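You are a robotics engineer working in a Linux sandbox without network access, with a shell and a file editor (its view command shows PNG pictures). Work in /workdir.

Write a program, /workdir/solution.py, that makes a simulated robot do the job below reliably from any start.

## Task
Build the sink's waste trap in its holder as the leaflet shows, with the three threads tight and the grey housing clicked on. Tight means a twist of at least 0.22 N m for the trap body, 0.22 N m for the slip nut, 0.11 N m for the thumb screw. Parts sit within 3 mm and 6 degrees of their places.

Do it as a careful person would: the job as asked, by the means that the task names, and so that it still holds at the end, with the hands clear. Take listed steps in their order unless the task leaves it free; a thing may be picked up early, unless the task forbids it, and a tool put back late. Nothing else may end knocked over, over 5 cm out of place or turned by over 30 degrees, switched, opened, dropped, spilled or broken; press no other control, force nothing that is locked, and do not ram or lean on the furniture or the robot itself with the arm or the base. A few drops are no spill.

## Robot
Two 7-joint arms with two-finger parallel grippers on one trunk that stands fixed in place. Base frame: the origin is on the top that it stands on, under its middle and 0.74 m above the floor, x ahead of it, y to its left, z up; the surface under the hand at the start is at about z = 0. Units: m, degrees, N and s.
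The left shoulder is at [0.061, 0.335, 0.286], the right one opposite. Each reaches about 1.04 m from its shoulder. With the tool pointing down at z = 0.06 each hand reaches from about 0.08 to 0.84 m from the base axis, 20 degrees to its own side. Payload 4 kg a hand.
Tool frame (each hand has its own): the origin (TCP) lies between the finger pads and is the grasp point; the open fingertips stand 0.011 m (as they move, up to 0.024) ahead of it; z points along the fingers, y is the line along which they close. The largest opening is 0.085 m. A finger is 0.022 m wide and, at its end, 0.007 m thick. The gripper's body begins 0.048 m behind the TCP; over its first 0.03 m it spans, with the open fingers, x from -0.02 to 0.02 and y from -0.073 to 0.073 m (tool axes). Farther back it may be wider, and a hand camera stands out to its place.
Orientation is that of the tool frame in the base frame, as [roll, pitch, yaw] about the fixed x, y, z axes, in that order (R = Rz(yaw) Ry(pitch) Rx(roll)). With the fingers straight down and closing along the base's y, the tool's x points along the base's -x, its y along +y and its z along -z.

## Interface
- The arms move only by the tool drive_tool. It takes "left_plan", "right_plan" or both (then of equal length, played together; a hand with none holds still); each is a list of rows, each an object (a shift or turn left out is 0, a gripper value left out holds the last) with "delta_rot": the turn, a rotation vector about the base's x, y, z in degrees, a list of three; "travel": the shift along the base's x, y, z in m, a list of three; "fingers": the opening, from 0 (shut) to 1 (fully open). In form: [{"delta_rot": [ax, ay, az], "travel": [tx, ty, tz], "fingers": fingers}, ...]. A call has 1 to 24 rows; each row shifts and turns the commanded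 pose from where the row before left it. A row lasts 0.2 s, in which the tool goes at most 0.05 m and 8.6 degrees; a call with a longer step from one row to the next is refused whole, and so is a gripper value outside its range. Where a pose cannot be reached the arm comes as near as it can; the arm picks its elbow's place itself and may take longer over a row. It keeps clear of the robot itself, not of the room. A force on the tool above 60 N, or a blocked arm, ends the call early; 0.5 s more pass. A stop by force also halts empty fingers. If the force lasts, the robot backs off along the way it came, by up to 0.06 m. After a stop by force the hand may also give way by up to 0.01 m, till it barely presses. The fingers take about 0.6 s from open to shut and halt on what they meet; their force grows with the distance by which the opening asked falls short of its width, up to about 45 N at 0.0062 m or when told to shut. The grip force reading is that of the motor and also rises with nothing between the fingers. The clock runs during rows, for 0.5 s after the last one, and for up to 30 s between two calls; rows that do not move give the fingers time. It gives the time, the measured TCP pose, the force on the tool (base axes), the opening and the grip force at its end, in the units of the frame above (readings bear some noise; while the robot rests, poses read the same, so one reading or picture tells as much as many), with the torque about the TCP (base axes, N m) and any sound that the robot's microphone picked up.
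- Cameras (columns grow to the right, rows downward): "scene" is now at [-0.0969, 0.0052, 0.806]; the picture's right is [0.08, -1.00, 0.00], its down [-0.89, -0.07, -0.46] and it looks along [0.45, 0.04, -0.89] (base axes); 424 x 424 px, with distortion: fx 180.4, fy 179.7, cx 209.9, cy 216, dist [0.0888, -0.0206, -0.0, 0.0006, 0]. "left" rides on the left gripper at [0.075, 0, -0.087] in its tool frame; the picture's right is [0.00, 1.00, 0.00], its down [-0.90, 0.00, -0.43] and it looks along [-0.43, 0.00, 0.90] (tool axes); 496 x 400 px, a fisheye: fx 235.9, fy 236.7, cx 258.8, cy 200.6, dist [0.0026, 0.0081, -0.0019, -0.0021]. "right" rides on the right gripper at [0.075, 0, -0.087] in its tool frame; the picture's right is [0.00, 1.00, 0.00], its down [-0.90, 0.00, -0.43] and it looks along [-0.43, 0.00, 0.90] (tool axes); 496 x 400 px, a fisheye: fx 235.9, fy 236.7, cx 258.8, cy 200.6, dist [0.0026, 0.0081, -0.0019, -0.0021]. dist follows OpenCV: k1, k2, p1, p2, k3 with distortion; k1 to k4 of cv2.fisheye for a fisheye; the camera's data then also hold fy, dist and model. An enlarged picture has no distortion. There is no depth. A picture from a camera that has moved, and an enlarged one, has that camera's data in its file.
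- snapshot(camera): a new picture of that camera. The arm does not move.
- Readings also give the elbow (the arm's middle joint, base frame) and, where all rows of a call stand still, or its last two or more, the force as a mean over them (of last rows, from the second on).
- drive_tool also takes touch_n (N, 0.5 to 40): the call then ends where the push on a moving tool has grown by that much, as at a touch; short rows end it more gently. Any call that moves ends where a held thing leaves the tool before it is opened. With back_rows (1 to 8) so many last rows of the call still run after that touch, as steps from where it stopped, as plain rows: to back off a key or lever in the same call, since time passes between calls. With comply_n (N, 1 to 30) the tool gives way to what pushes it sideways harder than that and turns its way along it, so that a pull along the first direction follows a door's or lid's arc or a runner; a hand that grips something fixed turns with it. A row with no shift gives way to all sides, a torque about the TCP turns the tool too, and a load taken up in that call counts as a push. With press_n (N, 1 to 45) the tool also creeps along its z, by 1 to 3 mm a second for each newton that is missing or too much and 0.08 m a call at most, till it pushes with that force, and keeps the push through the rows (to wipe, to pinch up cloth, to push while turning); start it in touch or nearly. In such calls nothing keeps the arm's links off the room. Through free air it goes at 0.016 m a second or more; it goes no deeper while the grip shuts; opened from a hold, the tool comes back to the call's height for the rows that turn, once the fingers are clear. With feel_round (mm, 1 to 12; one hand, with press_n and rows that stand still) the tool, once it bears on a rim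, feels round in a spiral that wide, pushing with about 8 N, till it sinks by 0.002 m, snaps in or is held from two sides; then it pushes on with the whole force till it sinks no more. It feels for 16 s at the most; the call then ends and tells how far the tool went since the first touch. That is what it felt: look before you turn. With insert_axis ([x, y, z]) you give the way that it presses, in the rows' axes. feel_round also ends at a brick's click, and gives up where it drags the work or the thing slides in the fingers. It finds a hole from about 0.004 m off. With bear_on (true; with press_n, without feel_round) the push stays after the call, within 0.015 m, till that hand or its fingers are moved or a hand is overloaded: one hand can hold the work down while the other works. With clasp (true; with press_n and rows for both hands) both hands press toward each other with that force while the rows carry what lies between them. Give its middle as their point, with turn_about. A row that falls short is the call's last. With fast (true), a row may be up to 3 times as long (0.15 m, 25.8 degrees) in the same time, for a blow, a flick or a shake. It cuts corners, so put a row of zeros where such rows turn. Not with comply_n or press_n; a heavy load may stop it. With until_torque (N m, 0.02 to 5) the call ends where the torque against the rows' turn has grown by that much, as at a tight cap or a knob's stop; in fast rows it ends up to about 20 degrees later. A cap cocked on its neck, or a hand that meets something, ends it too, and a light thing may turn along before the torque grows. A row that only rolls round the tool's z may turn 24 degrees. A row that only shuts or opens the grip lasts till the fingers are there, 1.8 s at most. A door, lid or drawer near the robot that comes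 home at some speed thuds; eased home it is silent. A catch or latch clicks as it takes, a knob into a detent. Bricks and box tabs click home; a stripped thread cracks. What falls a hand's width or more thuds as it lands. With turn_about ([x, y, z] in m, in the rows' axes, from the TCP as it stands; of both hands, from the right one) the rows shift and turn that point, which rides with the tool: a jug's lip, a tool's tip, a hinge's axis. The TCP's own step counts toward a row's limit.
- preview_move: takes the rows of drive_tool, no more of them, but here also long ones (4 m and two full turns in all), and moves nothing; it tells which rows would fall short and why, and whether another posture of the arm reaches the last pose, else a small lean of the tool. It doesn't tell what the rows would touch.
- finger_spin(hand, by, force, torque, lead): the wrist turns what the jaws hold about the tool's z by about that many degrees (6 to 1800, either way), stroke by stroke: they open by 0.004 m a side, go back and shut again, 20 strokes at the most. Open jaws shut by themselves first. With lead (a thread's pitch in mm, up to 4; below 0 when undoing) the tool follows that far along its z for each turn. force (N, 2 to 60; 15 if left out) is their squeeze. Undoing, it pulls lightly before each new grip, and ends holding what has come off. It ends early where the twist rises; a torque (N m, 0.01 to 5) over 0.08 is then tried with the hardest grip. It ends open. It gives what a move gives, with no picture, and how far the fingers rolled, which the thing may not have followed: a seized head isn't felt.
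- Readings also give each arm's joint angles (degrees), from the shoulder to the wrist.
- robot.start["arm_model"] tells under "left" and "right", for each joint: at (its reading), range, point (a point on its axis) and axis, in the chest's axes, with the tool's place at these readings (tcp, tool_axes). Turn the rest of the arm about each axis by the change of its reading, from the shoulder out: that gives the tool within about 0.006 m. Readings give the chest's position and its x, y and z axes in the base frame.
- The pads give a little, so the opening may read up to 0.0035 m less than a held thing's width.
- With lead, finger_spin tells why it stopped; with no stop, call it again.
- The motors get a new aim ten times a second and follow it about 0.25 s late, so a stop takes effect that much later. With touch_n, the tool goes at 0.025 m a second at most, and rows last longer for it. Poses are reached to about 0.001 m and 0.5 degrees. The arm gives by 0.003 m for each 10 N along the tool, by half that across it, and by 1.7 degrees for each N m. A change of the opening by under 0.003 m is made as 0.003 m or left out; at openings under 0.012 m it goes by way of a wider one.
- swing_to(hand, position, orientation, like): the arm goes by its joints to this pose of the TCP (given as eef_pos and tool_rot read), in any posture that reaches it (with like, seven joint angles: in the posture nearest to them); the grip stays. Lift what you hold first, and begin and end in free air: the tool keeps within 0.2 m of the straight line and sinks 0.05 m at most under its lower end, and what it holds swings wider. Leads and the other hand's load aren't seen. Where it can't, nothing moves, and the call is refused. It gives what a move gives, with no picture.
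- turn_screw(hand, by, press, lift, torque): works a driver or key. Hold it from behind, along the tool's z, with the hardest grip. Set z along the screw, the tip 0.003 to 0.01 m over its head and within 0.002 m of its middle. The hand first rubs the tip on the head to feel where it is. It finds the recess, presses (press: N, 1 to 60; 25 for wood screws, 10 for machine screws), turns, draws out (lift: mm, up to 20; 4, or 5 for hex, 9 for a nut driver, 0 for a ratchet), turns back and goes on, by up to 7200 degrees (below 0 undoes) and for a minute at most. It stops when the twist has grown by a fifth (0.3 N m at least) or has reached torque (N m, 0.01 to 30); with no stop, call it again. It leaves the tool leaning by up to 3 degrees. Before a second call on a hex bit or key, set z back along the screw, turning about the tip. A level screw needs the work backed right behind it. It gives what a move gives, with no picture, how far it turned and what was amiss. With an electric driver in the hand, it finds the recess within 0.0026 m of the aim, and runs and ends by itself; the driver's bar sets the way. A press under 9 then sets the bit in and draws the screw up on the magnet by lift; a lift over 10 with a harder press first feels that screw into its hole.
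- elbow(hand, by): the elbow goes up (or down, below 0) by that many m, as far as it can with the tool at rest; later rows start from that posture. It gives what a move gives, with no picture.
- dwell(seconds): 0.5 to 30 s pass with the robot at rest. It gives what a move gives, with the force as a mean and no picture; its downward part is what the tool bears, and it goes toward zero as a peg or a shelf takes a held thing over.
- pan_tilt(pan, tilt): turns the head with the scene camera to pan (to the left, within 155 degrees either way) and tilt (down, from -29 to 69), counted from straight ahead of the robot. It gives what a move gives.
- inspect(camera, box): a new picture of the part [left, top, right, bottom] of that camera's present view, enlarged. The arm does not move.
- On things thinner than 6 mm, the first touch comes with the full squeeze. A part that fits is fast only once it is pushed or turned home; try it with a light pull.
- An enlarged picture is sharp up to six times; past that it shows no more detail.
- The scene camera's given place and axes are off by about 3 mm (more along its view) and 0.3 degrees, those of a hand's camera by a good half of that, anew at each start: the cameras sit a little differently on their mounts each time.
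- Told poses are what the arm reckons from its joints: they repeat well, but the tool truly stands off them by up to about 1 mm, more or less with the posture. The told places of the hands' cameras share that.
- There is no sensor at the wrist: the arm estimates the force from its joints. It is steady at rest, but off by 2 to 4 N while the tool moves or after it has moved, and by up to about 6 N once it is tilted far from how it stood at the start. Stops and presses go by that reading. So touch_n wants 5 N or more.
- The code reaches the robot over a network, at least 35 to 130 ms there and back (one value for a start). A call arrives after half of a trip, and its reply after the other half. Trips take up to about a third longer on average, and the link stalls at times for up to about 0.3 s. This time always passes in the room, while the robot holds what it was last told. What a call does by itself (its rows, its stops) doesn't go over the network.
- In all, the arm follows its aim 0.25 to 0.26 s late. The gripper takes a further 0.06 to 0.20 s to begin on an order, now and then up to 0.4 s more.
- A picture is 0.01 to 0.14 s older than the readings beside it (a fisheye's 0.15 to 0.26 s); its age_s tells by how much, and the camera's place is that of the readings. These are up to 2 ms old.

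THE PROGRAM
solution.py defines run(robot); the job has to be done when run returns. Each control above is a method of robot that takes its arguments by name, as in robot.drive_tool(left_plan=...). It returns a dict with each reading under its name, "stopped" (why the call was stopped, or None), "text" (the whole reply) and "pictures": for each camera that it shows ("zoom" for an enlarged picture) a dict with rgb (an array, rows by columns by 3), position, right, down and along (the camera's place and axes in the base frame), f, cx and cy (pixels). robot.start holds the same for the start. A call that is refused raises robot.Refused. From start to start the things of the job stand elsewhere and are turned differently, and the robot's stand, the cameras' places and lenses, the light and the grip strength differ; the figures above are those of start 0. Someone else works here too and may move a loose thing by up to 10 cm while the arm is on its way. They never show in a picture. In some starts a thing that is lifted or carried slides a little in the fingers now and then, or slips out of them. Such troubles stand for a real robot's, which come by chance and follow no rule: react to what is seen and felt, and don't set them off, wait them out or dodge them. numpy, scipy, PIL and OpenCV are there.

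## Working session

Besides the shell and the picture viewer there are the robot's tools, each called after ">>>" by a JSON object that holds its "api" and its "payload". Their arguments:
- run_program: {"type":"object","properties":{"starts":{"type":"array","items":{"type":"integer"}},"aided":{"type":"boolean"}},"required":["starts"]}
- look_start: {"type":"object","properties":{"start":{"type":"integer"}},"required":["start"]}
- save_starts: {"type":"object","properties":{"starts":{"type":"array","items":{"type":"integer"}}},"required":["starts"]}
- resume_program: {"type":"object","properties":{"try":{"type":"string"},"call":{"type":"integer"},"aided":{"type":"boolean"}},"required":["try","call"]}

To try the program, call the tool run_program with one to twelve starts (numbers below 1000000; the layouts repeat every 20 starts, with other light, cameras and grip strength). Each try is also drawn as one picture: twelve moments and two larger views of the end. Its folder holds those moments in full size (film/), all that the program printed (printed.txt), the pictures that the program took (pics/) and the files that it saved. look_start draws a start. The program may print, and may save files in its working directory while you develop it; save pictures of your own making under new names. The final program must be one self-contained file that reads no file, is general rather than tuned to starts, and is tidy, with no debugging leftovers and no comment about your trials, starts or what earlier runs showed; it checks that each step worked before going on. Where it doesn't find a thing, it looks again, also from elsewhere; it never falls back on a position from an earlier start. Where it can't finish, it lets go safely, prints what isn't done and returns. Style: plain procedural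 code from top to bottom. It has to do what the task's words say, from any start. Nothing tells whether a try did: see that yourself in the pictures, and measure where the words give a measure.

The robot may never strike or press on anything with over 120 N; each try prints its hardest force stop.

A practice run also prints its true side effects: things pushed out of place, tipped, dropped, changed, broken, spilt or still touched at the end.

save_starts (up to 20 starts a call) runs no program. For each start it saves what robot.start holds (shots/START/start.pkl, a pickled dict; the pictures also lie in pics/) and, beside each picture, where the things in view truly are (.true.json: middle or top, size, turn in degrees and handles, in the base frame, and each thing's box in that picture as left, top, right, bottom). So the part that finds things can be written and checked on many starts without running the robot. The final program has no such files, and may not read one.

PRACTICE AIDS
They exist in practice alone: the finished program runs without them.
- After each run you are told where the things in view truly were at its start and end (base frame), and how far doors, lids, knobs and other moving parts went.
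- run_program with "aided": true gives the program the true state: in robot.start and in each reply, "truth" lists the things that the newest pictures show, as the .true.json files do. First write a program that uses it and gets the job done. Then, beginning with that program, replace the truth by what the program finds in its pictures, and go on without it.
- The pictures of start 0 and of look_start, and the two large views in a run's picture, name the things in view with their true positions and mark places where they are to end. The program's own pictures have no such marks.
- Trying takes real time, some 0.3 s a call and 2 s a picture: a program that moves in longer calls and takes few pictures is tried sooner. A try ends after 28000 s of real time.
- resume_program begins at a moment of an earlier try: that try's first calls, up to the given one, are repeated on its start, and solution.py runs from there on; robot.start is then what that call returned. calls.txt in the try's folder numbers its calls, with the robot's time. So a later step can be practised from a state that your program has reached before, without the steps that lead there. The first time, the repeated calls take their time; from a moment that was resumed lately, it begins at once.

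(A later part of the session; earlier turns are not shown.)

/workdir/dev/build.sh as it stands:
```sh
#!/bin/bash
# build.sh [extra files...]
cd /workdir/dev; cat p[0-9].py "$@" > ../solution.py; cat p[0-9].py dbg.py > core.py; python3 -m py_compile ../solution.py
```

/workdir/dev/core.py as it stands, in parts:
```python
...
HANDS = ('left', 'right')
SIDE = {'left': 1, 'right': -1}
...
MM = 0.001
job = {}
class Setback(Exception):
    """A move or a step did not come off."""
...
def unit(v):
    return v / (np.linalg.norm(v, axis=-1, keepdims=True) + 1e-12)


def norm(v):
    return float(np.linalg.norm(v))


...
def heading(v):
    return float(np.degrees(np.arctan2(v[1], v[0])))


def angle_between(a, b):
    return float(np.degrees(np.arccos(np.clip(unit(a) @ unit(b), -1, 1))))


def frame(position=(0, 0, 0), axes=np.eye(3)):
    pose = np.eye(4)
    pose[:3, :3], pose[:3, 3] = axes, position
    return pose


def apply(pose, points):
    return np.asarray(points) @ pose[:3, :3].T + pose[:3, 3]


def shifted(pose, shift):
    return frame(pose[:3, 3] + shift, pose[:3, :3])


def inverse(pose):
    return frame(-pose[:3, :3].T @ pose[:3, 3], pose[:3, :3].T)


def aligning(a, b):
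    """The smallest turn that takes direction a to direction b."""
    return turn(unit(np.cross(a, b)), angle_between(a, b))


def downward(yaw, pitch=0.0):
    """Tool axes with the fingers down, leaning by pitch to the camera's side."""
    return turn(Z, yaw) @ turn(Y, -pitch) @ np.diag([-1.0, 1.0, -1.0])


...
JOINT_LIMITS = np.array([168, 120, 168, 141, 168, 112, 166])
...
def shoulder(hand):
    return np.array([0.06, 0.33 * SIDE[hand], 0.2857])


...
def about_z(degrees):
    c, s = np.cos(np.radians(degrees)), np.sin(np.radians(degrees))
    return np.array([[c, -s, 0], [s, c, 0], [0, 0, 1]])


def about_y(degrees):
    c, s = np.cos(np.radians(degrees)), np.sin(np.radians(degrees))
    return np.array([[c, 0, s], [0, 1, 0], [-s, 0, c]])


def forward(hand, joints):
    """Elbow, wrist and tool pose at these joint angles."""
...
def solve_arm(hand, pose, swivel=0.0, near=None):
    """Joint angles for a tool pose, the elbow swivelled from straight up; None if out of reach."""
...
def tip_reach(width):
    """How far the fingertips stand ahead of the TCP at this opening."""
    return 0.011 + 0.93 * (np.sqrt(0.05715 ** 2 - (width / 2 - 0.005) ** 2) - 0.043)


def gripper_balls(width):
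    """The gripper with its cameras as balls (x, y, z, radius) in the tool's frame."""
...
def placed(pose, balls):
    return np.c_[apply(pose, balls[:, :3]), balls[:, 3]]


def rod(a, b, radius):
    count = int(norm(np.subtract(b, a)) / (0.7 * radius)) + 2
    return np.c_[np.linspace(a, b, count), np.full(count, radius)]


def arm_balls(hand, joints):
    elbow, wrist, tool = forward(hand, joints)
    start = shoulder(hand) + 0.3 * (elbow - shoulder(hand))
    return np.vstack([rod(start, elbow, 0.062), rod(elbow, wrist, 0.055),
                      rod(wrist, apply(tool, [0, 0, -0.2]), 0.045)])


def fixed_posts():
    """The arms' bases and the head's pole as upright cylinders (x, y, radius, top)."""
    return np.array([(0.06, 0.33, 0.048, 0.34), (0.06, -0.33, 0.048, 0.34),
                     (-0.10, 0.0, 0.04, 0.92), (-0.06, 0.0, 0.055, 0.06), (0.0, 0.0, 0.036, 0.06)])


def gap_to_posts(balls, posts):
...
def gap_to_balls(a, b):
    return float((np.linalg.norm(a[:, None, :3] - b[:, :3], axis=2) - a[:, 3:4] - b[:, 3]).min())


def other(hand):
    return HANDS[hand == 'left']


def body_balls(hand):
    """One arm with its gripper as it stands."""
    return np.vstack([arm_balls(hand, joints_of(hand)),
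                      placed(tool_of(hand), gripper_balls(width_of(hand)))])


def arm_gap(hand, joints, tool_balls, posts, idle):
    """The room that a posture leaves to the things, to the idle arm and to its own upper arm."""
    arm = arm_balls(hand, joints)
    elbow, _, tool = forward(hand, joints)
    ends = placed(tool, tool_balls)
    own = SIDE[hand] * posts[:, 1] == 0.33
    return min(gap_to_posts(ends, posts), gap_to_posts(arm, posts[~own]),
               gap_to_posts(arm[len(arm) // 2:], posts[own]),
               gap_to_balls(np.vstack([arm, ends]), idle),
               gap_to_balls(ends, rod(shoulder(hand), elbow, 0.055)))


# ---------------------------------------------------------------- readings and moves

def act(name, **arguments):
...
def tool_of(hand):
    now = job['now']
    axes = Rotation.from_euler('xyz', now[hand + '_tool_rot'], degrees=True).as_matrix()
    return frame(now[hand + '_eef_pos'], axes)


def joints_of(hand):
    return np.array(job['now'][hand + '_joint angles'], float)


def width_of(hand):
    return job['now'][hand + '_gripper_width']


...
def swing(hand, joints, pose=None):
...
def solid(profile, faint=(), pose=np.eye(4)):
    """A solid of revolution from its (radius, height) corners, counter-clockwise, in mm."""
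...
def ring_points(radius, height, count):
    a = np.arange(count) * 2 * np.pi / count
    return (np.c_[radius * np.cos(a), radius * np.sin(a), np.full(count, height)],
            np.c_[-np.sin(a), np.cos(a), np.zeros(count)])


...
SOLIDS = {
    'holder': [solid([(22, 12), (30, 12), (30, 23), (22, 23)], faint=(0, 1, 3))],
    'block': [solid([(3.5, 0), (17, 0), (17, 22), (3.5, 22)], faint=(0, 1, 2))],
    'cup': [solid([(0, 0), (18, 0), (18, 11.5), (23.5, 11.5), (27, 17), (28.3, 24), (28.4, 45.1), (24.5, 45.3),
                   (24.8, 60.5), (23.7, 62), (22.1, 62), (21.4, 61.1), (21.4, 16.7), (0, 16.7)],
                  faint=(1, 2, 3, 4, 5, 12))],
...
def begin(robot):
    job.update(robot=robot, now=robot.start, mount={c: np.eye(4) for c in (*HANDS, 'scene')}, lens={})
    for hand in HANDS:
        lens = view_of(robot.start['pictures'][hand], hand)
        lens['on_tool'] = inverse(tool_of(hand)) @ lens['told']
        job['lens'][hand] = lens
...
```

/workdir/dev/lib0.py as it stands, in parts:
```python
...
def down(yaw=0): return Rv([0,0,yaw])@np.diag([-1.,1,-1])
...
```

View /tmp/m.png

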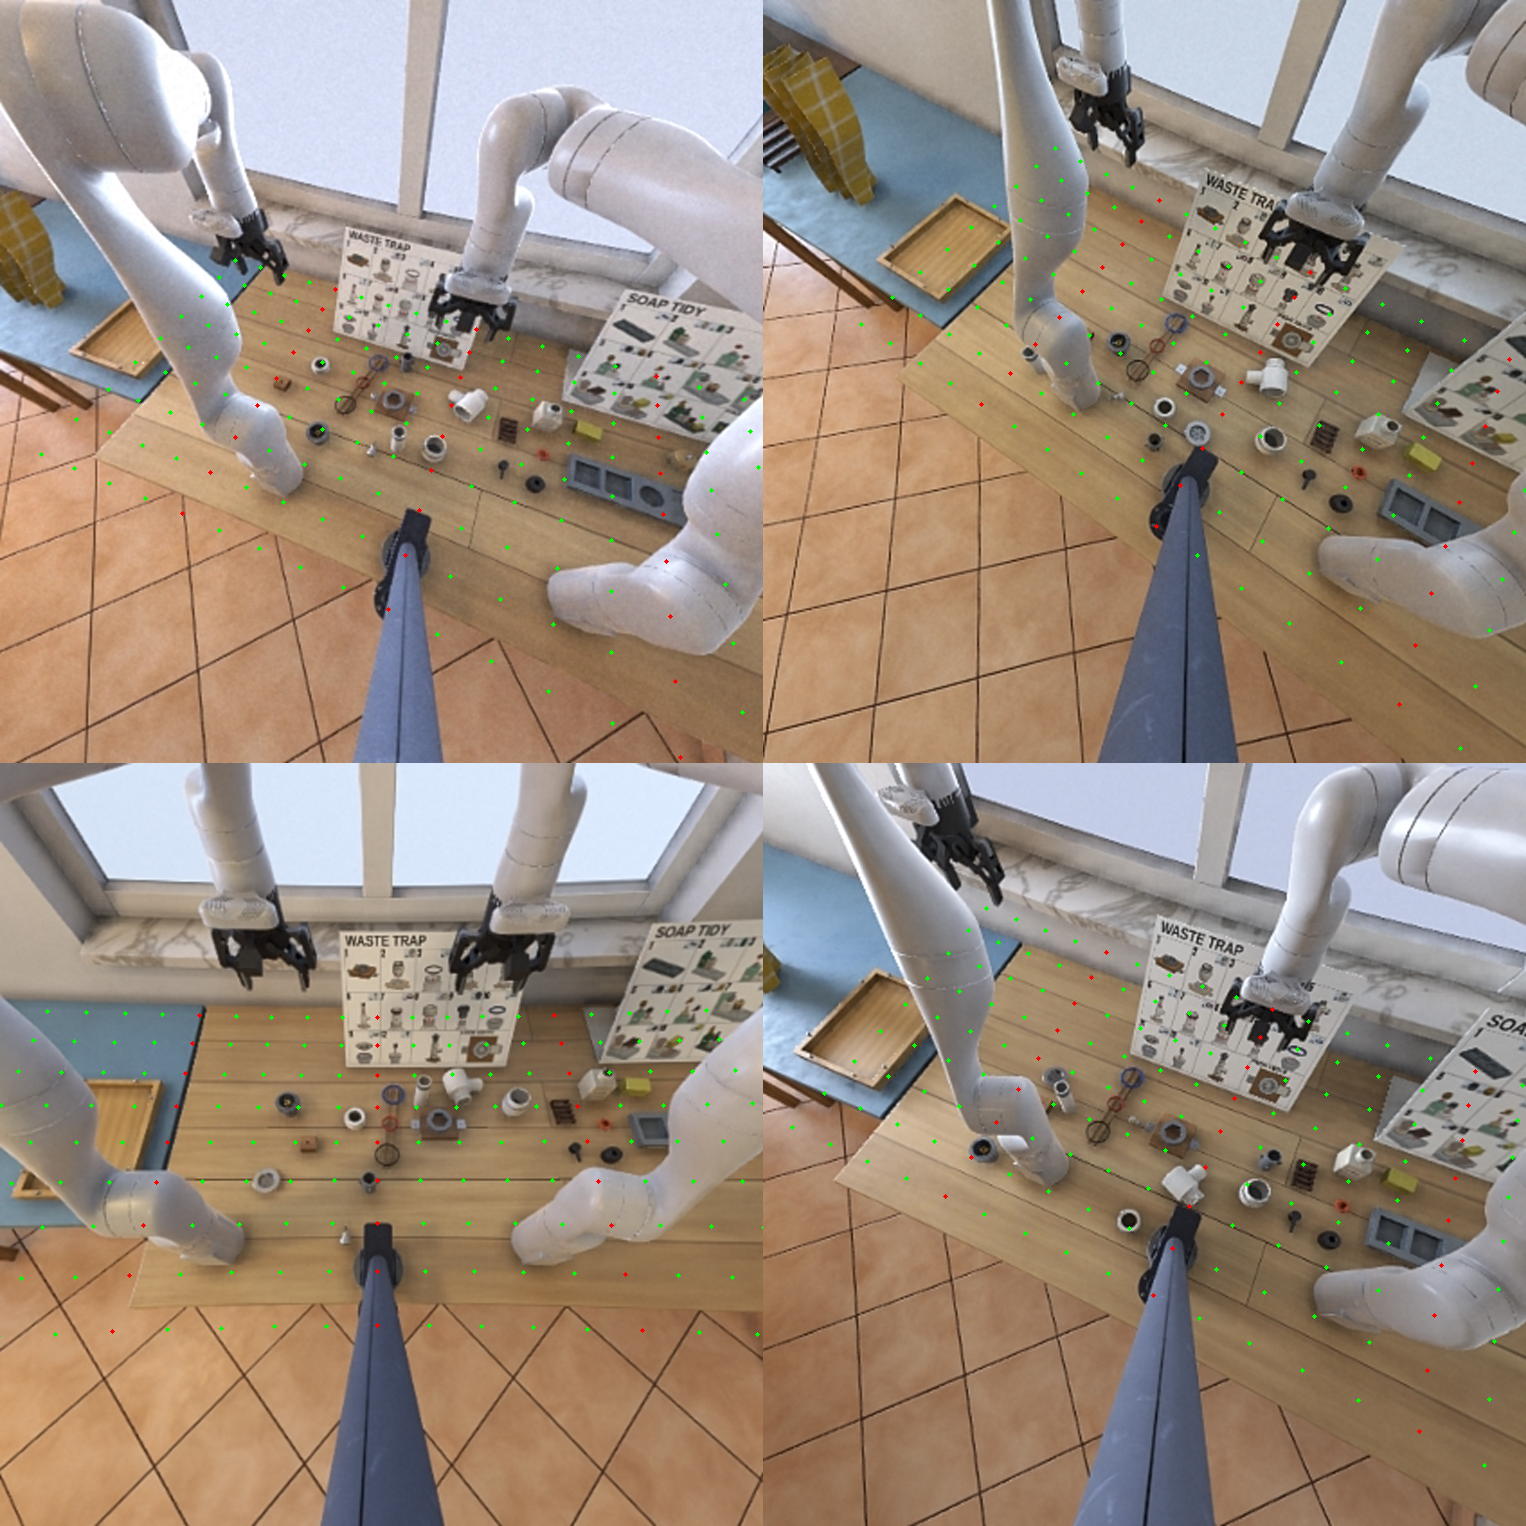

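```bash
cd /workdir/dev && python3 - <<'E'
t=open('p1.py').read()
t=t.replace("""    return np.array([(0.06, 0.33, 0.048, 0.34), (0.06, -0.33, 0.048, 0.34),
                     (-0.10, 0.0, 0.04, 0.92), (-0.06, 0.0, 0.055, 0.06), (0.0, 0.0, 0.036, 0.06)])""",
"""    return np.array([(0.06, 0.33, 0.048, 0.34), (0.06, -0.33, 0.048, 0.34), (0.0, 0.0, 0.052, 0.07),
                     (0.055, 0.0, 0.032, 0.14), (-0.07, 0.0, 0.055, 0.14), (0.0, 0.0, 0.04, 0.25),
                     (-0.04, 0.0, 0.04, 0.5), (-0.11, 0.0, 0.07, 0.92)])""")
i=t.index("def arm_gap"); j=t.index("# ---------------------------------------------------------------- readings and moves")
t=t[:i]+'''def arm_gap(hand, joints, tool_balls, posts, idle):
    """The room that a posture leaves to the things, the table, the idle arm and its own upper arm."""
    arm = arm_balls(hand, joints)
    elbow, _, tool = forward(hand, joints)
    ends = placed(tool, tool_balls)
    own = SIDE[hand] * posts[:, 1] == 0.33
    bulky = np.vstack([arm, ends[tool_balls[:, 2] < -0.06]])
    return min(gap_to_posts(ends, posts), gap_to_posts(arm, posts[~own]) - 0.005,
               gap_to_posts(arm[len(arm) // 2:], posts[own]) - 0.005,
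               gap_to_balls(bulky, idle) - 0.02, (bulky[:, 2] - bulky[:, 3]).min(),
               gap_to_balls(ends, rod(shoulder(hand), elbow, 0.06)) - 0.005)


'''+t[j:]
open('p1.py','w').write(t)
t=open('p3.py').read()
t=t.replace("""    'holder': [solid([(22, 12), (30, 12), (30, 23), (22, 23)], faint=(0, 1, 3))],
    'block': [solid([(3.5, 0), (17, 0), (17, 22), (3.5, 22)], faint=(0, 1, 2))],""",
"""    'holder': [solid([(22, 12), (30, 12), (30, 23), (22, 23)], faint=(0, 1, 3)),
               solid([(22, 10), (60, 10), (60, 11), (22, 11)], faint=(0, 1, 2, 3))],
    'block': [solid([(3.5, 20.5), (25, 20.5), (25, 21.5), (3.5, 22)], faint=(0, 1, 2))],""")
t+='''
ORDER = ('cup', 'seal', 'tube', 'body', 'pipe', 'washer', 'nut', 'housing', 'gasket', 'strainer', 'screw')
RINGS = ('seal', 'washer', 'gasket')

# Where the fingers take a part, in mm: its diameter there, that height, and the shoulder below it.
GRIPS = {'cup': (56.5, 36, -99), 'tube': (32, 53, 42.5), 'body': (40.3, 72, 62.5), 'pipe': (32, 78, -99),
         'nut': (50, 13, -99), 'housing': (57.8, 40, -99), 'strainer': (58.8, 14, -99), 'screw': (20.2, 36, -99)}


def radius_of(name):
    return SOLIDS[name][0]['corners'][:, 0].max()


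def height_of(name):
    return SOLIDS[name][0]['corners'][:, 1].max()


def middle_of(name, pose):
    return apply(pose, height_of(name) / 2 * Z)


def upright(name, pose):
    return pose[2, 2] > 0.95 or (name in RINGS and pose[2, 2] < -0.95)


def part_balls(name, pose):
    """A part as balls (x, y, z, radius) strung along its rims."""
    balls = []
    for body in SOLIDS[name]:
        radius, top = body['corners'].max(0)
        bottom = body['corners'][:, 1].min()
        for z in np.linspace(bottom + 4 * MM, top - 4 * MM, int((top - bottom) / 0.02) + 2):
            rim = ring_points(radius - 4 * MM, z, 10)[0]
            balls.append(np.c_[apply(pose @ body['pose'], rim), np.full(10, 5 * MM)])
    return np.vstack(balls)


def part_posts(name, pose):
    """A part as upright cylinders (x, y, radius, top)."""
    posts = []
    for body in SOLIDS[name]:
        radius, top = body['corners'].max(0)
        axis = apply(pose @ body['pose'], np.linspace(body['corners'][:, 1].min(), top, 7)[:, None] * Z)
        if abs(unit(axis[-1] - axis[0])[2]) > 0.95:
            posts.append((*axis[3, :2], radius, axis[:, 2].max()))
        else:
            posts += [(x, y, radius, z + radius) for x, y, z in axis[1:-1]]
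    return np.array(posts)
'''
open('p3.py','w').write(t)
E
cat > p4.py <<'E'


# ---------------------------------------------------------------- planning

PARKED = np.array([-75.0, 10, 0, 95, 0, 75, 0])
ROOMY = 0.025
APPROACH = 0.075


def obstacles(*without):
    parts = [part_posts(name, pose) for name, pose in job['poses'].items() if name not in without]
    return np.vstack([fixed_posts(), job['clutter'], *parts])


def parked_balls(hand):
    return np.vstack([arm_balls(hand, PARKED), placed(forward(hand, PARKED)[2], gripper_balls(0.085)[:3])])


def posture(hand, poses, balls, posts, near=None):
    """The room along these neighbouring tool poses and the joints at the first, in the best posture."""
    best = -1.0, None
    idle = parked_balls(other(hand))
    for swivel in (0, 25, -25, 50, -50):
        chain = [solve_arm(hand, poses[0], swivel, near)]
        for pose in poses[1:]:
            chain.append(None if chain[-1] is None else solve_arm(hand, pose, swivel, chain[-1]))
        if chain[-1] is None or np.abs(np.diff(chain, axis=0)).max(initial=0) > 50:
            continue
        room = min(ROOMY, *[arm_gap(hand, joints, balls, posts, idle) for joints in chain])
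        spare = min((JOINT_LIMITS - np.abs(chain)).min(), 15)
        score = room * (1 - abs(swivel) / 150) * (0.5 + spare / 30) if room > 0 else room
        if score > best[0]:
            best = score, chain[0]
        if score > ROOMY * 0.8:
            break
    return best


def way_room(hand, start, end, balls, posts, idle):
    """The least room on a swing from one posture to another; near its ends less is needed."""
    count = int(np.abs(end - start).max() / 4) + 3
    room = ROOMY
    for share in np.linspace(0, 1, count):
        joints = start + share * (end - start)
        ends = placed(forward(hand, joints)[2], balls)
        gap = min(arm_gap(hand, joints, balls, posts, idle), (ends[:, 2] - ends[:, 3]).min())
        room = min(room, gap + max(0, 0.02 - 0.002 * np.abs(end - start).max() * min(share, 1 - share)))
        if room < 0:
            break
    return room


def raised(hand, joints, heights):
    """Postures above this one, with the tool as it is or else pointing down."""
    tool = forward(hand, joints)[2]
    level = aligning(tool[:3, 2], -Z) @ tool[:3, :3]
    out = unit((tool[:3, 3] - shoulder(hand)) * [1, 1, 0])
    for height in heights:
        place = tool[:3, 3] + max(height - tool[2, 3], 0.03) * Z
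        for pose in (frame(place, tool[:3, :3]), frame(place, level), frame(place + 0.08 * out, level)):
            higher = solve_arm(hand, pose, near=joints)
            if higher is not None and np.abs(higher - joints).max() < 70:
                yield higher
                break


def find_way(hand, goal, balls, posts):
    """Postures that lead to the goal with room to spare, over as low a way as will do."""
    start, idle = joints_of(hand), body_balls(other(hand))[::2]
    heights = (0.14, 0.22, 0.32, 0.42)
    firsts, lasts = [start, *raised(hand, start, heights)], [goal, *raised(hand, goal, heights)]
    rooms, best = {}, (-1.0, None)
    for middle in ([], [np.array([0.0, 10, 0, 85, 0, 85, goal[6]])]):
        for i, k in sorted(np.ndindex(len(firsts), len(lasts)), key=lambda pair: (max(pair), sum(pair))):
            way = [start, *[firsts[i]] * (i > 0), *middle, *[lasts[k]] * (k > 0), goal]
            room = ROOMY
            for a, b in zip(way, way[1:]):
                key = a.tobytes(), b.tobytes()
                if key not in rooms:
                    rooms[key] = way_room(hand, a, b, balls, posts, idle)
                room = min(room, rooms[key])
                if room <= best[0]:
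                    break
            if room >= 0.02:
                return way[1:]
            best = max(best, (room, way[1:]), key=lambda option: option[0])
    if best[0] < 0.003:
        raise Setback('there is no clear way for the arm')
    return best[1]


def swing_along(hand, goal, pose=None):
    """Swings in pieces that are short enough for the tool to follow the way that was checked."""
    start = joints_of(hand)
    places = np.array([forward(hand, joints)[2][:3, 3] for joints in np.linspace(start, goal, 9)])
    bulge = np.linalg.norm(places - np.linspace(places[0], places[-1], 9), axis=1).max()
    if bulge > 0.12 or places[:, 2].min() < places[[0, -1], 2].min() - 0.025:
        swing_along(hand, (start + goal) / 2)
    swing(hand, goal, pose)


def tool_balls(hand):
    """The gripper and what it holds, in the tool's frame."""
    load = job['load'].get(hand)
    return np.vstack([gripper_balls(width_of(hand))] + ([part_balls(*load)] if load else []))


def travel(hand, joints, pose=None):
    if joints is not PARKED:
        park(other(hand))
    held = [name for name, _ in job['load'].values()]
    way = find_way(hand, joints, tool_balls(hand), obstacles(*held))
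    for stop in way[:-1]:
        swing_along(hand, stop)
    swing_along(hand, joints, pose)


def park(hand):
    if norm(tool_of(hand)[:3, 3] - forward(hand, PARKED)[2][:3, 3]) > 0.02:
        travel(hand, PARKED)


def grip_width(name):
    """The opening at which the fingers meet the part, and the one with which they come down."""
    if name in RINGS:
        wall = np.ptp(SOLIDS[name][0]['corners'][:, 0])
        return wall, wall + 11 * MM
    return GRIPS[name][0] * MM, (GRIPS[name][0] + 20) * MM


def grip_pose(name, pose, spin, lean):
    """The tool's pose for a grip on the part, spun about its axis and leaning from it."""
    axes, width = downward(spin, lean), grip_width(name)[0]
    if name in RINGS:
        place = (radius_of(name) - width / 2) * axes[:, 1] + 0.3 * MM * Z - tip_reach(width) * axes[:, 2]
        return pose @ frame(place, axes)
    _, height, ledge = GRIPS[name]
    height = max(height, ledge + 11 * abs(axes[2, 0]) - 8 * axes[2, 2])
    tool = pose @ frame(height * MM * Z + (8 * MM - tip_reach(width)) * axes[:, 2], axes)
    lowest = apply(tool, tip_reach(width) * Z)[2] - 11 * MM * abs(tool[2, 0])
    return shifted(tool, max(0, 2 * MM - lowest) * Z)


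def backed(tool, by=APPROACH):
    """The pose from which the hand comes in: back along the fingers, and mostly up."""
    return shifted(tool, by * unit(Z - tool[:3, 2]))


def grip_options(name, pose, leans, hands=HANDS):
    """The grips that can be reached, the best first, as (room, hand, spin, lean, joints)."""
    up = pose[2, :3]
    spins = np.arange(0, 360, 15) if abs(up[2]) > 0.9 else heading(up) + np.array([0, 180])
    balls, posts = gripper_balls(grip_width(name)[1]), obstacles(name)
    low_posts = posts[posts[:, 3] > pose[2, 3] + 7 * MM] if name in RINGS else posts
    options = []
    for spin in spins:
        for lean in leans:
            tool = grip_pose(name, pose, spin, lean)
            if tool[2, 2] > -0.45 or gap_to_posts(placed(tool, balls), low_posts) < 0:
                continue
            for hand in hands:
                room, joints = posture(hand, [backed(tool), tool], balls, low_posts, joints_of(hand))
                if room > 1.5 * MM:
                    options.append((room, hand, spin, lean, joints))
    return sorted(options, key=lambda option: -grip_merit(pose, *option))


def grip_merit(pose, room, hand, spin, lean, joints):
    stretch = norm((pose[:3, 3] - shoulder(hand))[:2])
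    return room - 0.01 * abs(stretch - 0.35) - 1e-5 * abs(joints[6] - 90)


def free_spots(name):
    """Places in front of the robot where the part could be put down, the best first."""
    spots = np.array([(x, y, 0.0) for x in np.arange(0.17, 0.47, 0.025) for y in np.arange(-0.35, 0.5, 0.025)])
    posts = obstacles(name)
    room = (np.hypot(spots[:, :1] - posts[:, 0], spots[:, 1:2] - posts[:, 1]) - posts[:, 2]).min(1)
    merit = np.minimum(room, 0.09) - 0.05 * np.linalg.norm(spots - job['poses'][name][:3, 3], axis=1)
    chosen = []
    for k in np.argsort(-merit):
        if room[k] > radius_of(name) + 0.015 and all(norm(spots[k] - spot) > 0.07 for spot in chosen):
            chosen.append(spots[k])
    return chosen[:8]


def put_down_option(hand, name, held, targets, without=()):
    """The roomiest of these poses for a part that is held this way, as (room, pose, joints)."""
    opened = gripper_balls(grip_width(name)[1])
    balls, posts = np.vstack([opened, part_balls(name, held)]), obstacles(name, *without)
    best = -1.0, None, None
    for target in targets:
        tool = target @ inverse(held)
        if tool[2, 2] > -0.3 or gap_to_posts(placed(tool, balls), posts) <= best[0]:
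            continue
        room, joints = posture(hand, [shifted(tool, 0.04 * Z), tool, backed(tool)], balls, posts)
        if room > best[0]:
            best = room, target, joints
        if room > 0.9 * ROOMY:
            break
    return best


def resting_pose(name, attitude, spot, yaw, roll=0.0):
    """A part over a spot of the table: standing (0), lying (90) or upside down (180)."""
    axes = about_z(yaw) @ about_y(attitude) @ about_z(roll)
    rise = radius_of(name) if attitude == 90 else height_of(name) / 2
    return frame(np.asarray(spot) + rise * Z - height_of(name) / 2 * axes[:, 2], axes)


def plan_regrip(name):
    """A grip and a pose to put the part in, so that it can then be taken from straight above."""
    pose = job['poses'][name]
    attitude = 90 * round(angle_between(pose[:3, 2], Z) / 90)
    yaws, spots = np.arange(0, 360, 30), free_spots(name)
    stands = [job['poses']['block'][:3, 3] + SCREW_IN_BLOCK * Z] if name == 'screw' else spots
    goals = []
    if attitude < 180:
        leans = (45, -45, 55, -55, 35, -35, 65, -65) if attitude else (0, 15, -15, 30, -30, 45, -45)
        goals.append((leans, [frame(spot, about_z(yaw)) for spot in stands for yaw in yaws]))
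    if attitude == 90:
        roll = heading(-pose[2, :3] * [1, -1, 1])
        turned = [resting_pose(name, 90, spot, yaw, roll) for spot in spots for yaw in (90, -90, 45, -45)]
        turned = [p for p in turned if grip_options(name, p, (45, -45))[:1] and
                  grip_options(name, p, (45, -45))[0][0] > 0.4 * ROOMY] if False else turned
        goals.append(((90, -90, 75, -75, 105, -105, 120, -120, 135, -135), turned))
    for leans, targets in goals:
        best = 3 * MM, None
        for room, hand, spin, lean, joints in grip_options(name, pose, leans)[:6]:
            held = inverse(grip_pose(name, pose, spin, lean)) @ pose
            down_room, target, _ = put_down_option(hand, name, held, targets, ['block'] * (name == 'screw'))
            if min(room, down_room) > best[0]:
                best = min(room, down_room), (hand, spin, lean, joints, target)
            if best[0] > 0.6 * ROOMY:
                break
        if best[1]:
            return best[1]
    raise Setback('no hand can get at it')


SCREW_IN_BLOCK = 0.006
E
cat > aid.py <<'E'

TN = {'cup':'trap cup','seal':'cup seal','tube':'dip tube','pipe':'inlet pipe','washer':'pipe washer','gasket':'waste gasket','strainer':'waste strainer','body':'trap body','nut':'slip nut','housing':'waste housing','screw':'thumb screw','block':'screw block'}
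def clutter_from_truth(T):
    posts = []
    for n, t in T.items():
        if n in TN.values(): continue
        c = np.array(t['centre']); R = about_z(t['yaw']); sx, sy, sz = t['size']
        if 'leaflet' in n:
            for a in np.arange(-sx / 2, sx / 2 + .01, .02):
                for b in np.arange(0.01, sy, .02):
                    p = c + R @ [a, -sy / 2 + b, 0]; posts.append((p[0], p[1], .014, min(sz, (b + .012) * 1.45)))
            continue
        if max(sx, sy) > 0.6: continue
        r = min(sx, sy, 0.04) / 2
        for a in np.linspace(-sx / 2 + r, sx / 2 - r, int(sx / r)):
            for b in np.linspace(-sy / 2 + r, sy / 2 - r, int(sy / r)):
                p = c + R @ [a, b, 0]; posts.append((p[0], p[1], r * 1.2, t['foot_top_z'][1]))
    return np.array(posts)
E
./build.sh dbg.py; cat > t1.py <<'E'
from core import *
import core, json, glob, time, sys
exec(open('aid.py').read())
def truth_of(s):
    T={}
    for f in glob.glob(f'/workdir/shots/{s}/pics/*.true.json'):
        d=json.load(open(f))
        for t in (d if isinstance(d,list) else d.get('things',d)): T[t['name']]=t
    return T
def setup(s,flip=1):
    T=truth_of(s); st=pickle.load(open(f'/workdir/shots/{s}/start.pkl','rb'))
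    class R: start=st
    begin(R); job['now']=dict(st); job['load']={}
    for h in HANDS: job['now'][h+'_joint angles']=PARKED.tolist()
    P={}
    for n,tn in TN.items():
        if tn not in T: continue
        t=T[tn]; c=np.array(t['centre'])
        if n=='body':
            c=c-0.0165*about_z(t['yaw'])[:,0]; P[n]=resting_pose(n,90,c*[1,1,0],t['yaw']-90*flip,80*flip)
        elif n=='screw': P[n]=resting_pose(n,90,c*[1,1,0],t['yaw']+90*flip)
        else: P[n]=frame([c[0],c[1],t['foot_top_z'][0]])
    if 'block' not in P: P['block']=frame(np.array(T['trap leaflet']['centre'])*[1,1,0]+[-.326,.26,0])
    job['poses']=P; job['clutter']=clutter_from_truth(T)
if __name__=='__main__':
  for s in range(20):
    for flip in (1,-1):
        setup(s,flip); out=[]; t0=time.time()
        for n in ORDER:
            if n not in job['poses']: continue
            if n in('body','screw'): o=[]
            elif flip==1: o=grip_options(n,job['poses'][n],(0,))
            if n in('body','screw') or (flip==1 and not o):
                try:
                    h,spin,lean,j,tg=plan_regrip(n); out.append(f'{n}:{h[0]} lean{lean}->{"up" if tg[2,2]>.9 else "LIE"}{tg[:2,3].round(2)}')
                except Setback as e: out.append(f'{n}:FAIL')
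            elif flip==1 and o[0][0]<0.012: out.append(f'{n}:{o[0][1][0]}{o[0][0]*1000:.0f}')
            del job['poses'][n]
        print(s,flip,round(time.time()-t0,1),' '.join(out),flush=True)
E
python3 t1.py
```

```text
0 1 1.8 body:r lean135->LIE[ 0.34 -0.18] screw:r lean-55->up[0.29 0.26]
0 -1 0.2 body:r lean-65->up[ 0.3  -0.25] screw:l lean-65->up[0.29 0.26]
1 1 1.7 body:l lean65->up[0.42 0.  ] housing:r lean-30->up[0.2  0.38] screw:r lean-65->up[0.29 0.46]
1 -1 0.3 body:l lean-65->up[0.42 0.  ] screw:l lean-55->up[0.29 0.46]
2 1 1.7 body:r lean-65->up[ 0.34 -0.22] screw:l lean120->LIE[0.39 0.3 ]
2 -1 0.2 body:r lean105->LIE[ 0.37 -0.19] screw:l lean-65->up[0.29 0.26]
3 1 2.8 body:l lean-65->up[ 0.39 -0.2 ] pipe:r4 nut:l lean-45->up[0.37 0.4 ] strainer:r lean-15->up[0.2  0.38] screw:r lean55->up[0.29 0.26]
3 -1 0.2 body:r lean-65->up[ 0.32 -0.2 ] screw:r lean-65->up[0.29 0.26]
4 1 2.1 body:l lean65->up[ 0.37 -0.15] screw:l lean35->up[0.24 0.22]
4 -1 0.4 body:l lean-65->up[ 0.37 -0.1 ] screw:l lean-65->up[0.24 0.22]
5 1 2.6 body:r lean105->LIE[ 0.3  -0.09] pipe:l lean45->up[0.3  0.48] housing:r11 strainer:r7 screw:r lean-65->up[0.19 0.42]
5 -1 0.5 body:l lean-65->up[ 0.2  -0.07] screw:FAIL
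6 1 1.5 body:r lean65->up[ 0.24 -0.02] screw:r lean-65->up[0.29 0.26]
6 -1 0.3 body:r lean65->up[ 0.3  -0.07] screw:l lean35->up[0.29 0.26]
7 1 3.1 body:r lean65->up[ 0.37 -0.02] housing:r lean-30->up[0.32 0.15] strainer:r lean-30->up[0.17 0.43] screw:r lean-120->LIE[0.27 0.1 ]
7 -1 0.2 body:r lean-65->up[ 0.44 -0.05] screw:l lean-65->up[0.29 0.46]
8 1 1.2 body:l lean-65->up[ 0.42 -0.22] screw:r lean-75->LIE[0.17 0.05]
8 -1 0.1 body:r lean65->up[ 0.39 -0.22] screw:FAIL
9 1 3.2 body:r lean-65->up[ 0.42 -0.02] pipe:l lean30->up[0.24 0.38] housing:r lean-30->up[0.17 0.23] screw:l lean-65->up[0.29 0.26]
9 -1 0.3 body:r lean65->up[ 0.42 -0.02] screw:l lean-55->up[0.29 0.26]
10 1 1.9 cup:l3 body:r lean65->up[ 0.32 -0.22] screw:r lean55->up[0.29 0.26]
10 -1 0.2 body:l lean-65->up[ 0.39 -0.22] screw:l lean-65->up[0.29 0.26]
11 1 1.6 tube:l6 body:r lean-65->up[0.42 0.  ] screw:l lean-55->up[0.3  0.28]
11 -1 0.5 body:l lean-135->LIE[0.42 0.04] screw:r lean-105->LIE[0.2 0.2]
12 1 1.7 cup:l lean45->up[ 0.17 -0.15] body:r lean65->up[ 0.32 -0.05] screw:l lean120->LIE[0.39 0.33]
12 -1 0.2 body:r lean-65->up[ 0.32 -0.1 ] screw:l lean-65->up[0.29 0.42]
13 1 2.3 body:l lean-65->up[0.42 0.  ] nut:r lean-30->up[0.2  0.38] screw:r lean-55->up[0.3  0.27]
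13 -1 0.1 body:FAIL screw:l lean-65->up[0.3  0.27]
14 1 1.3 body:r lean65->up[ 0.37 -0.17] screw:l lean35->up[0.29 0.26]
14 -1 0.4 body:l lean-65->up[ 0.32 -0.2 ] screw:r lean55->up[0.29 0.26]
15 1 1.6 body:r lean35->up[ 0.22 -0.17] screw:r lean55->up[0.29 0.26]
15 -1 0.2 body:l lean-65->up[ 0.27 -0.25] screw:r lean-65->up[0.29 0.26]
16 1 1.7 body:l lean-65->up[ 0.44 -0.35] screw:l lean-65->up[0.3  0.25]
16 -1 0.3 body:r lean-55->up[ 0.37 -0.32] screw:l lean-55->up[0.3  0.25]
17 1 1.7 body:r lean-45->up[ 0.42 -0.22] strainer:r10 screw:l lean-55->up[0.29 0.16]
17 -1 0.4 body:r lean35->up[ 0.44 -0.35] screw:r lean-65->up[0.29 0.16]
18 1 3.6 body:FAIL pipe:l lean45->up[0.39 0.4 ] nut:r12 housing:l lean45->up[0.17 0.48] strainer:l lean30->up[0.27 0.43] screw:r lean55->up[0.19 0.34]
18 -1 0.2 body:r lean-55->up[ 0.17 -0.05] screw:r lean-45->up[0.19 0.34]
19 1 1.6 body:r lean35->up[ 0.32 -0.35] screw:l lean-65->up[0.29 0.16]
19 -1 0.2 body:r lean-55->up[ 0.34 -0.32] screw:l lean-65->up[0.29 0.16]
```

```bash
cd /workdir/dev && cat > t2.py <<'E'
from t1 import *
def why(s,n,leans=(0,),flip=1):
    setup(s,flip)
    for m in ORDER[:ORDER.index(n)]: job['poses'].pop(m,None)
    pose=job['poses'][n]; print('---',s,n,middle_of(n,pose).round(3))
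    up=pose[2,:3]; spins=np.arange(0,360,30) if abs(up[2])>.9 else heading(up)+np.array([0,180])
    balls,posts=gripper_balls(grip_width(n)[1]),obstacles(n)
    for lean in leans:
      for spin in spins:
        tool=grip_pose(n,pose,spin,lean)
        if tool[2,2]>-.45: continue
        g=[gap_to_posts(placed(tool,balls),p[None]) for p in posts]; k=int(np.argmin(g))
        out=f'{spin:.0f} {lean} grip gap {g[k]*1000:.0f} {posts[k].round(3)}'
        for h in HANDS:
            q=[solve_arm(h,tool,sw) for sw in (0,25,-25,50,-50)]
            out+=f' | {h[0]} '+' '.join('-' if x is None else f'{arm_gap(h,x,balls,posts,parked_balls(other(h)))*1000:.0f}' for x in q)
        print(out)
if __name__=='__main__':
    why(18,'body',(90,-90,105,-105,120,-120,135,-135,60,-60)); why(3,'nut'); why(9,'pipe'); why(13,'nut'); why(12,'cup'); why(9,'housing'); why(5,'screw',(90,-90,120,-120,60,-60),-1)
E
python3 t2.py
```

```text
--- 18 body [0.132 0.027 0.028]
280 90 grip gap -22 [0.055 0.    0.032 0.14 ] | l -22 -22 -22 -85 -22 | r -22 -22 -22 -22 -83
100 -90 grip gap -22 [0.055 0.    0.032 0.14 ] | l -22 -22 -22 -85 -22 | r - -22 -22 -22 -83
280 105 grip gap -7 [0.055 0.    0.032 0.14 ] | l -7 -7 -7 -100 -7 | r -7 -7 -19 -7 -119
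100 -105 grip gap -7 [0.055 0.    0.032 0.14 ] | l -7 -7 -7 -100 -7 | r - -7 -19 -7 -119
280 120 grip gap -5 [0.055 0.    0.032 0.14 ] | l - - - - - | r -5 -5 -24 -5 -98
100 -120 grip gap -5 [0.055 0.    0.032 0.14 ] | l - - - - - | r - -5 -24 -5 -98
280 135 grip gap -4 [0.055 0.    0.032 0.14 ] | l - - - - - | r -4 -4 -4 -4 -67
100 -135 grip gap -4 [0.055 0.    0.032 0.14 ] | l - - - - - | r - -4 -4 -4 -67
280 60 grip gap -36 [0.055 0.    0.032 0.14 ] | l -36 -82 -36 -111 -36 | r - - - - -
100 -60 grip gap -36 [0.055 0.    0.032 0.14 ] | l -36 -82 -36 -111 -36 | r - - - - -
--- 3 nut [0.597 0.273 0.012]
0 0 grip gap -18 [0.588 0.214 0.014 0.148] | l - -18 -18 -18 -18 | r - - - - -
30 0 grip gap -18 [0.628 0.214 0.014 0.206] | l -18 -18 -18 -18 -18 | r - - - - -
60 0 grip gap -15 [0.608 0.214 0.014 0.177] | l -15 -15 -15 -15 -15 | r - - - - -
90 0 grip gap -30 [0.628 0.214 0.014 0.206] | l -30 -30 -30 -30 -30 | r - - - - -
120 0 grip gap -30 [0.628 0.214 0.014 0.206] | l -30 -30 -30 -30 -30 | r - - - - -
150 0 grip gap -26 [0.628 0.214 0.014 0.206] | l -26 -26 -26 -26 -26 | r - - - - -
180 0 grip gap -18 [0.588 0.214 0.014 0.148] | l -18 -18 -18 -18 -18 | r - - - - -
210 0 grip gap -18 [0.628 0.214 0.014 0.206] | l -18 -18 -18 -18 -18 | r - - - - -
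240 0 grip gap -8 [0.588 0.214 0.014 0.148] | l -8 -8 -8 -8 -8 | r - - - - -
270 0 grip gap -11 [0.588 0.214 0.014 0.148] | l -11 -11 -11 -11 -11 | r - - - - -
300 0 grip gap -9 [0.608 0.214 0.014 0.177] | l -9 -9 -9 -9 -9 | r - - - - -
330 0 grip gap -18 [0.568 0.214 0.014 0.119] | l -18 -18 -18 -18 -18 | r - - - - -
--- 9 pipe [0.283 0.358 0.048]
0 0 grip gap 63 [0.288 0.265 0.025 0.022] | l - - - - - | r - - - - -
30 0 grip gap 63 [0.288 0.265 0.025 0.022] | l - - - - - | r - - - - -
60 0 grip gap 69 [0.288 0.265 0.025 0.022] | l - - - - - | r - - - - -
90 0 grip gap 80 [0.288 0.265 0.025 0.022] | l - - - - - | r - - - - -
120 0 grip gap 71 [0.288 0.265 0.025 0.022] | l - - - - - | r - - - - -
150 0 grip gap 64 [0.288 0.265 0.025 0.022] | l - - - - - | r - - - - -
180 0 grip gap 63 [0.288 0.265 0.025 0.022] | l - - - - - | r - - - - -
210 0 grip gap 63 [0.288 0.265 0.025 0.022] | l - - - - - | r - - - - -
240 0 grip gap 69 [0.288 0.265 0.025 0.022] | l - - - - - | r - - - - -
270 0 grip gap 80 [0.288 0.265 0.025 0.022] | l - - - - - | r - - - - -
300 0 grip gap 71 [0.288 0.265 0.025 0.022] | l - - - - - | r - - - - -
330 0 grip gap 64 [0.288 0.265 0.025 0.022] | l - - - - - | r - - - - -
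--- 13 nut [0.177 0.323 0.012]
0 0 grip gap -31 [0.06  0.33  0.048 0.34 ] | l - - - - - | r -31 -31 -31 -31 -45
30 0 grip gap -18 [0.06  0.33  0.048 0.34 ] | l - - - - - | r -18 -18 -18 -18 -45
60 0 grip gap 8 [0.06  0.33  0.048 0.34 ] | l - - - - - | r -2 -0 -7 -0 -45
90 0 grip gap -2 [0.06  0.33  0.048 0.34 ] | l - - - - - | r - -2 -7 -2 -45
120 0 grip gap 15 [0.06  0.33  0.048 0.34 ] | l - - - - - | r -2 -0 -7 -0 -45
150 0 grip gap 15 [0.06  0.33  0.048 0.34 ] | l - - - - - | r -2 -0 -7 -0 -45
180 0 grip gap 13 [0.06  0.33  0.048 0.34 ] | l - - - - - | r -2 -0 -7 -0 -45
210 0 grip gap 18 [0.06  0.33  0.048 0.34 ] | l - - - - - | r -2 -0 -7 -0 -45
240 0 grip gap 9 [0.06  0.33  0.048 0.34 ] | l - - - - - | r -2 -0 -7 -0 -45
270 0 grip gap -2 [0.06  0.33  0.048 0.34 ] | l - - - - - | r -2 -2 -7 -2 -45
300 0 grip gap 1 [0.06  0.33  0.048 0.34 ] | l - - - - - | r -2 -0 -7 -0 -45
330 0 grip gap -20 [0.06  0.33  0.048 0.34 ] | l - - - - - | r -20 -20 -20 -20 -45
--- 12 cup [ 0.098 -0.016  0.031]
0 0 grip gap -36 [0.   0.   0.04 0.25] | l -36 -36 -36 -81 -36 | r -36 -36 -36 -36 -69
30 0 grip gap -23 [0.   0.   0.04 0.25] | l -23 -27 -23 -81 -23 | r -23 -23 -23 -23 -69
60 0 grip gap -36 [0.055 0.    0.032 0.14 ] | l -36 -36 -36 -81 -36 | r -36 -36 -36 -36 -69
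90 0 grip gap -27 [0.055 0.    0.032 0.14 ] | l -27 -27 -27 -81 -27 | r - -27 -27 -27 -69
120 0 grip gap -16 [0.055 0.    0.032 0.14 ] | l -16 -27 -16 -81 -16 | r -16 -16 -16 -16 -69
150 0 grip gap -14 [0.055 0.    0.032 0.14 ] | l -14 -27 -14 -81 -14 | r -14 -14 -16 -14 -69
180 0 grip gap -14 [0.055 0.    0.032 0.14 ] | l -14 -27 -14 -81 -14 | r -14 -14 -16 -14 -69
210 0 grip gap -20 [0.055 0.    0.032 0.14 ] | l -20 -27 -20 -81 -20 | r -20 -20 -20 -20 -69
240 0 grip gap -36 [0.055 0.    0.032 0.14 ] | l -36 -36 -36 -81 -36 | r -36 -36 -36 -36 -69
270 0 grip gap -27 [0.055 0.    0.032 0.14 ] | l - -27 -27 -81 -27 | r -27 -27 -27 -27 -69
300 0 grip gap -16 [0.055 0.    0.032 0.14 ] | l -16 -27 -16 -81 -16 | r -16 -16 -16 -16 -69
330 0 grip gap -29 [0.   0.   0.04 0.25] | l -29 -29 -29 -81 -29 | r -29 -29 -29 -29 -69
--- 9 housing [0.141 0.256 0.023]
0 0 grip gap -19 [0.06  0.33  0.048 0.34 ] | l - - - - - | r -19 -19 -42 -19 -103
30 0 grip gap -5 [0.06  0.33  0.048 0.34 ] | l - - - - - | r -6 -6 -42 -6 -103
60 0 grip gap -8 [0.06  0.33  0.048 0.34 ] | l - - - - - | r -8 -8 -42 -8 -103
90 0 grip gap 16 [0.06  0.33  0.048 0.34 ] | l - - - - - | r - -6 -42 -6 -103
120 0 grip gap 6 [0.06  0.33  0.048 0.34 ] | l - - - - - | r -6 -6 -42 -6 -103
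150 0 grip gap 5 [0.06  0.33  0.048 0.34 ] | l - - - - - | r -6 -6 -42 -6 -103
180 0 grip gap 15 [0.06  0.33  0.048 0.34 ] | l - - - - - | r -6 -6 -42 -6 -103
210 0 grip gap -5 [0.06  0.33  0.048 0.34 ] | l - - - - - | r -6 -6 -42 -6 -103
240 0 grip gap -8 [0.06  0.33  0.048 0.34 ] | l - - - - - | r -8 -8 -42 -8 -103
270 0 grip gap -15 [0.06  0.33  0.048 0.34 ] | l - - - - - | r -15 -15 -42 -15 -103
300 0 grip gap -27 [0.06  0.33  0.048 0.34 ] | l - - - - - | r -27 -27 -42 -27 -103
330 0 grip gap -33 [0.06  0.33  0.048 0.34 ] | l - - - - - | r -33 -33 -42 -33 -103
--- 5 screw [0.091 0.248 0.01 ]
360 90 grip gap -32 [0.06  0.33  0.048 0.34 ] | l - - - - - | r -32 -32 -63 -32 -93
180 -90 grip gap -32 [0.06  0.33  0.048 0.34 ] | l - - - - - | r -32 -32 -63 -32 -93
360 120 grip gap -5 [0.06  0.33  0.048 0.34 ] | l - - - - - | r -52 -5 -109 -5 -98
180 -120 grip gap -5 [0.06  0.33  0.048 0.34 ] | l - - - - - | r -52 -5 -109 -5 -98
360 60 grip gap -24 [0.06  0.33  0.048 0.34 ] | l - - - - - | r -24 -24 -24 -24 -24
180 -60 grip gap -24 [0.06  0.33  0.048 0.34 ] | l - - - - - | r -24 -24 -24 -24 -24
```

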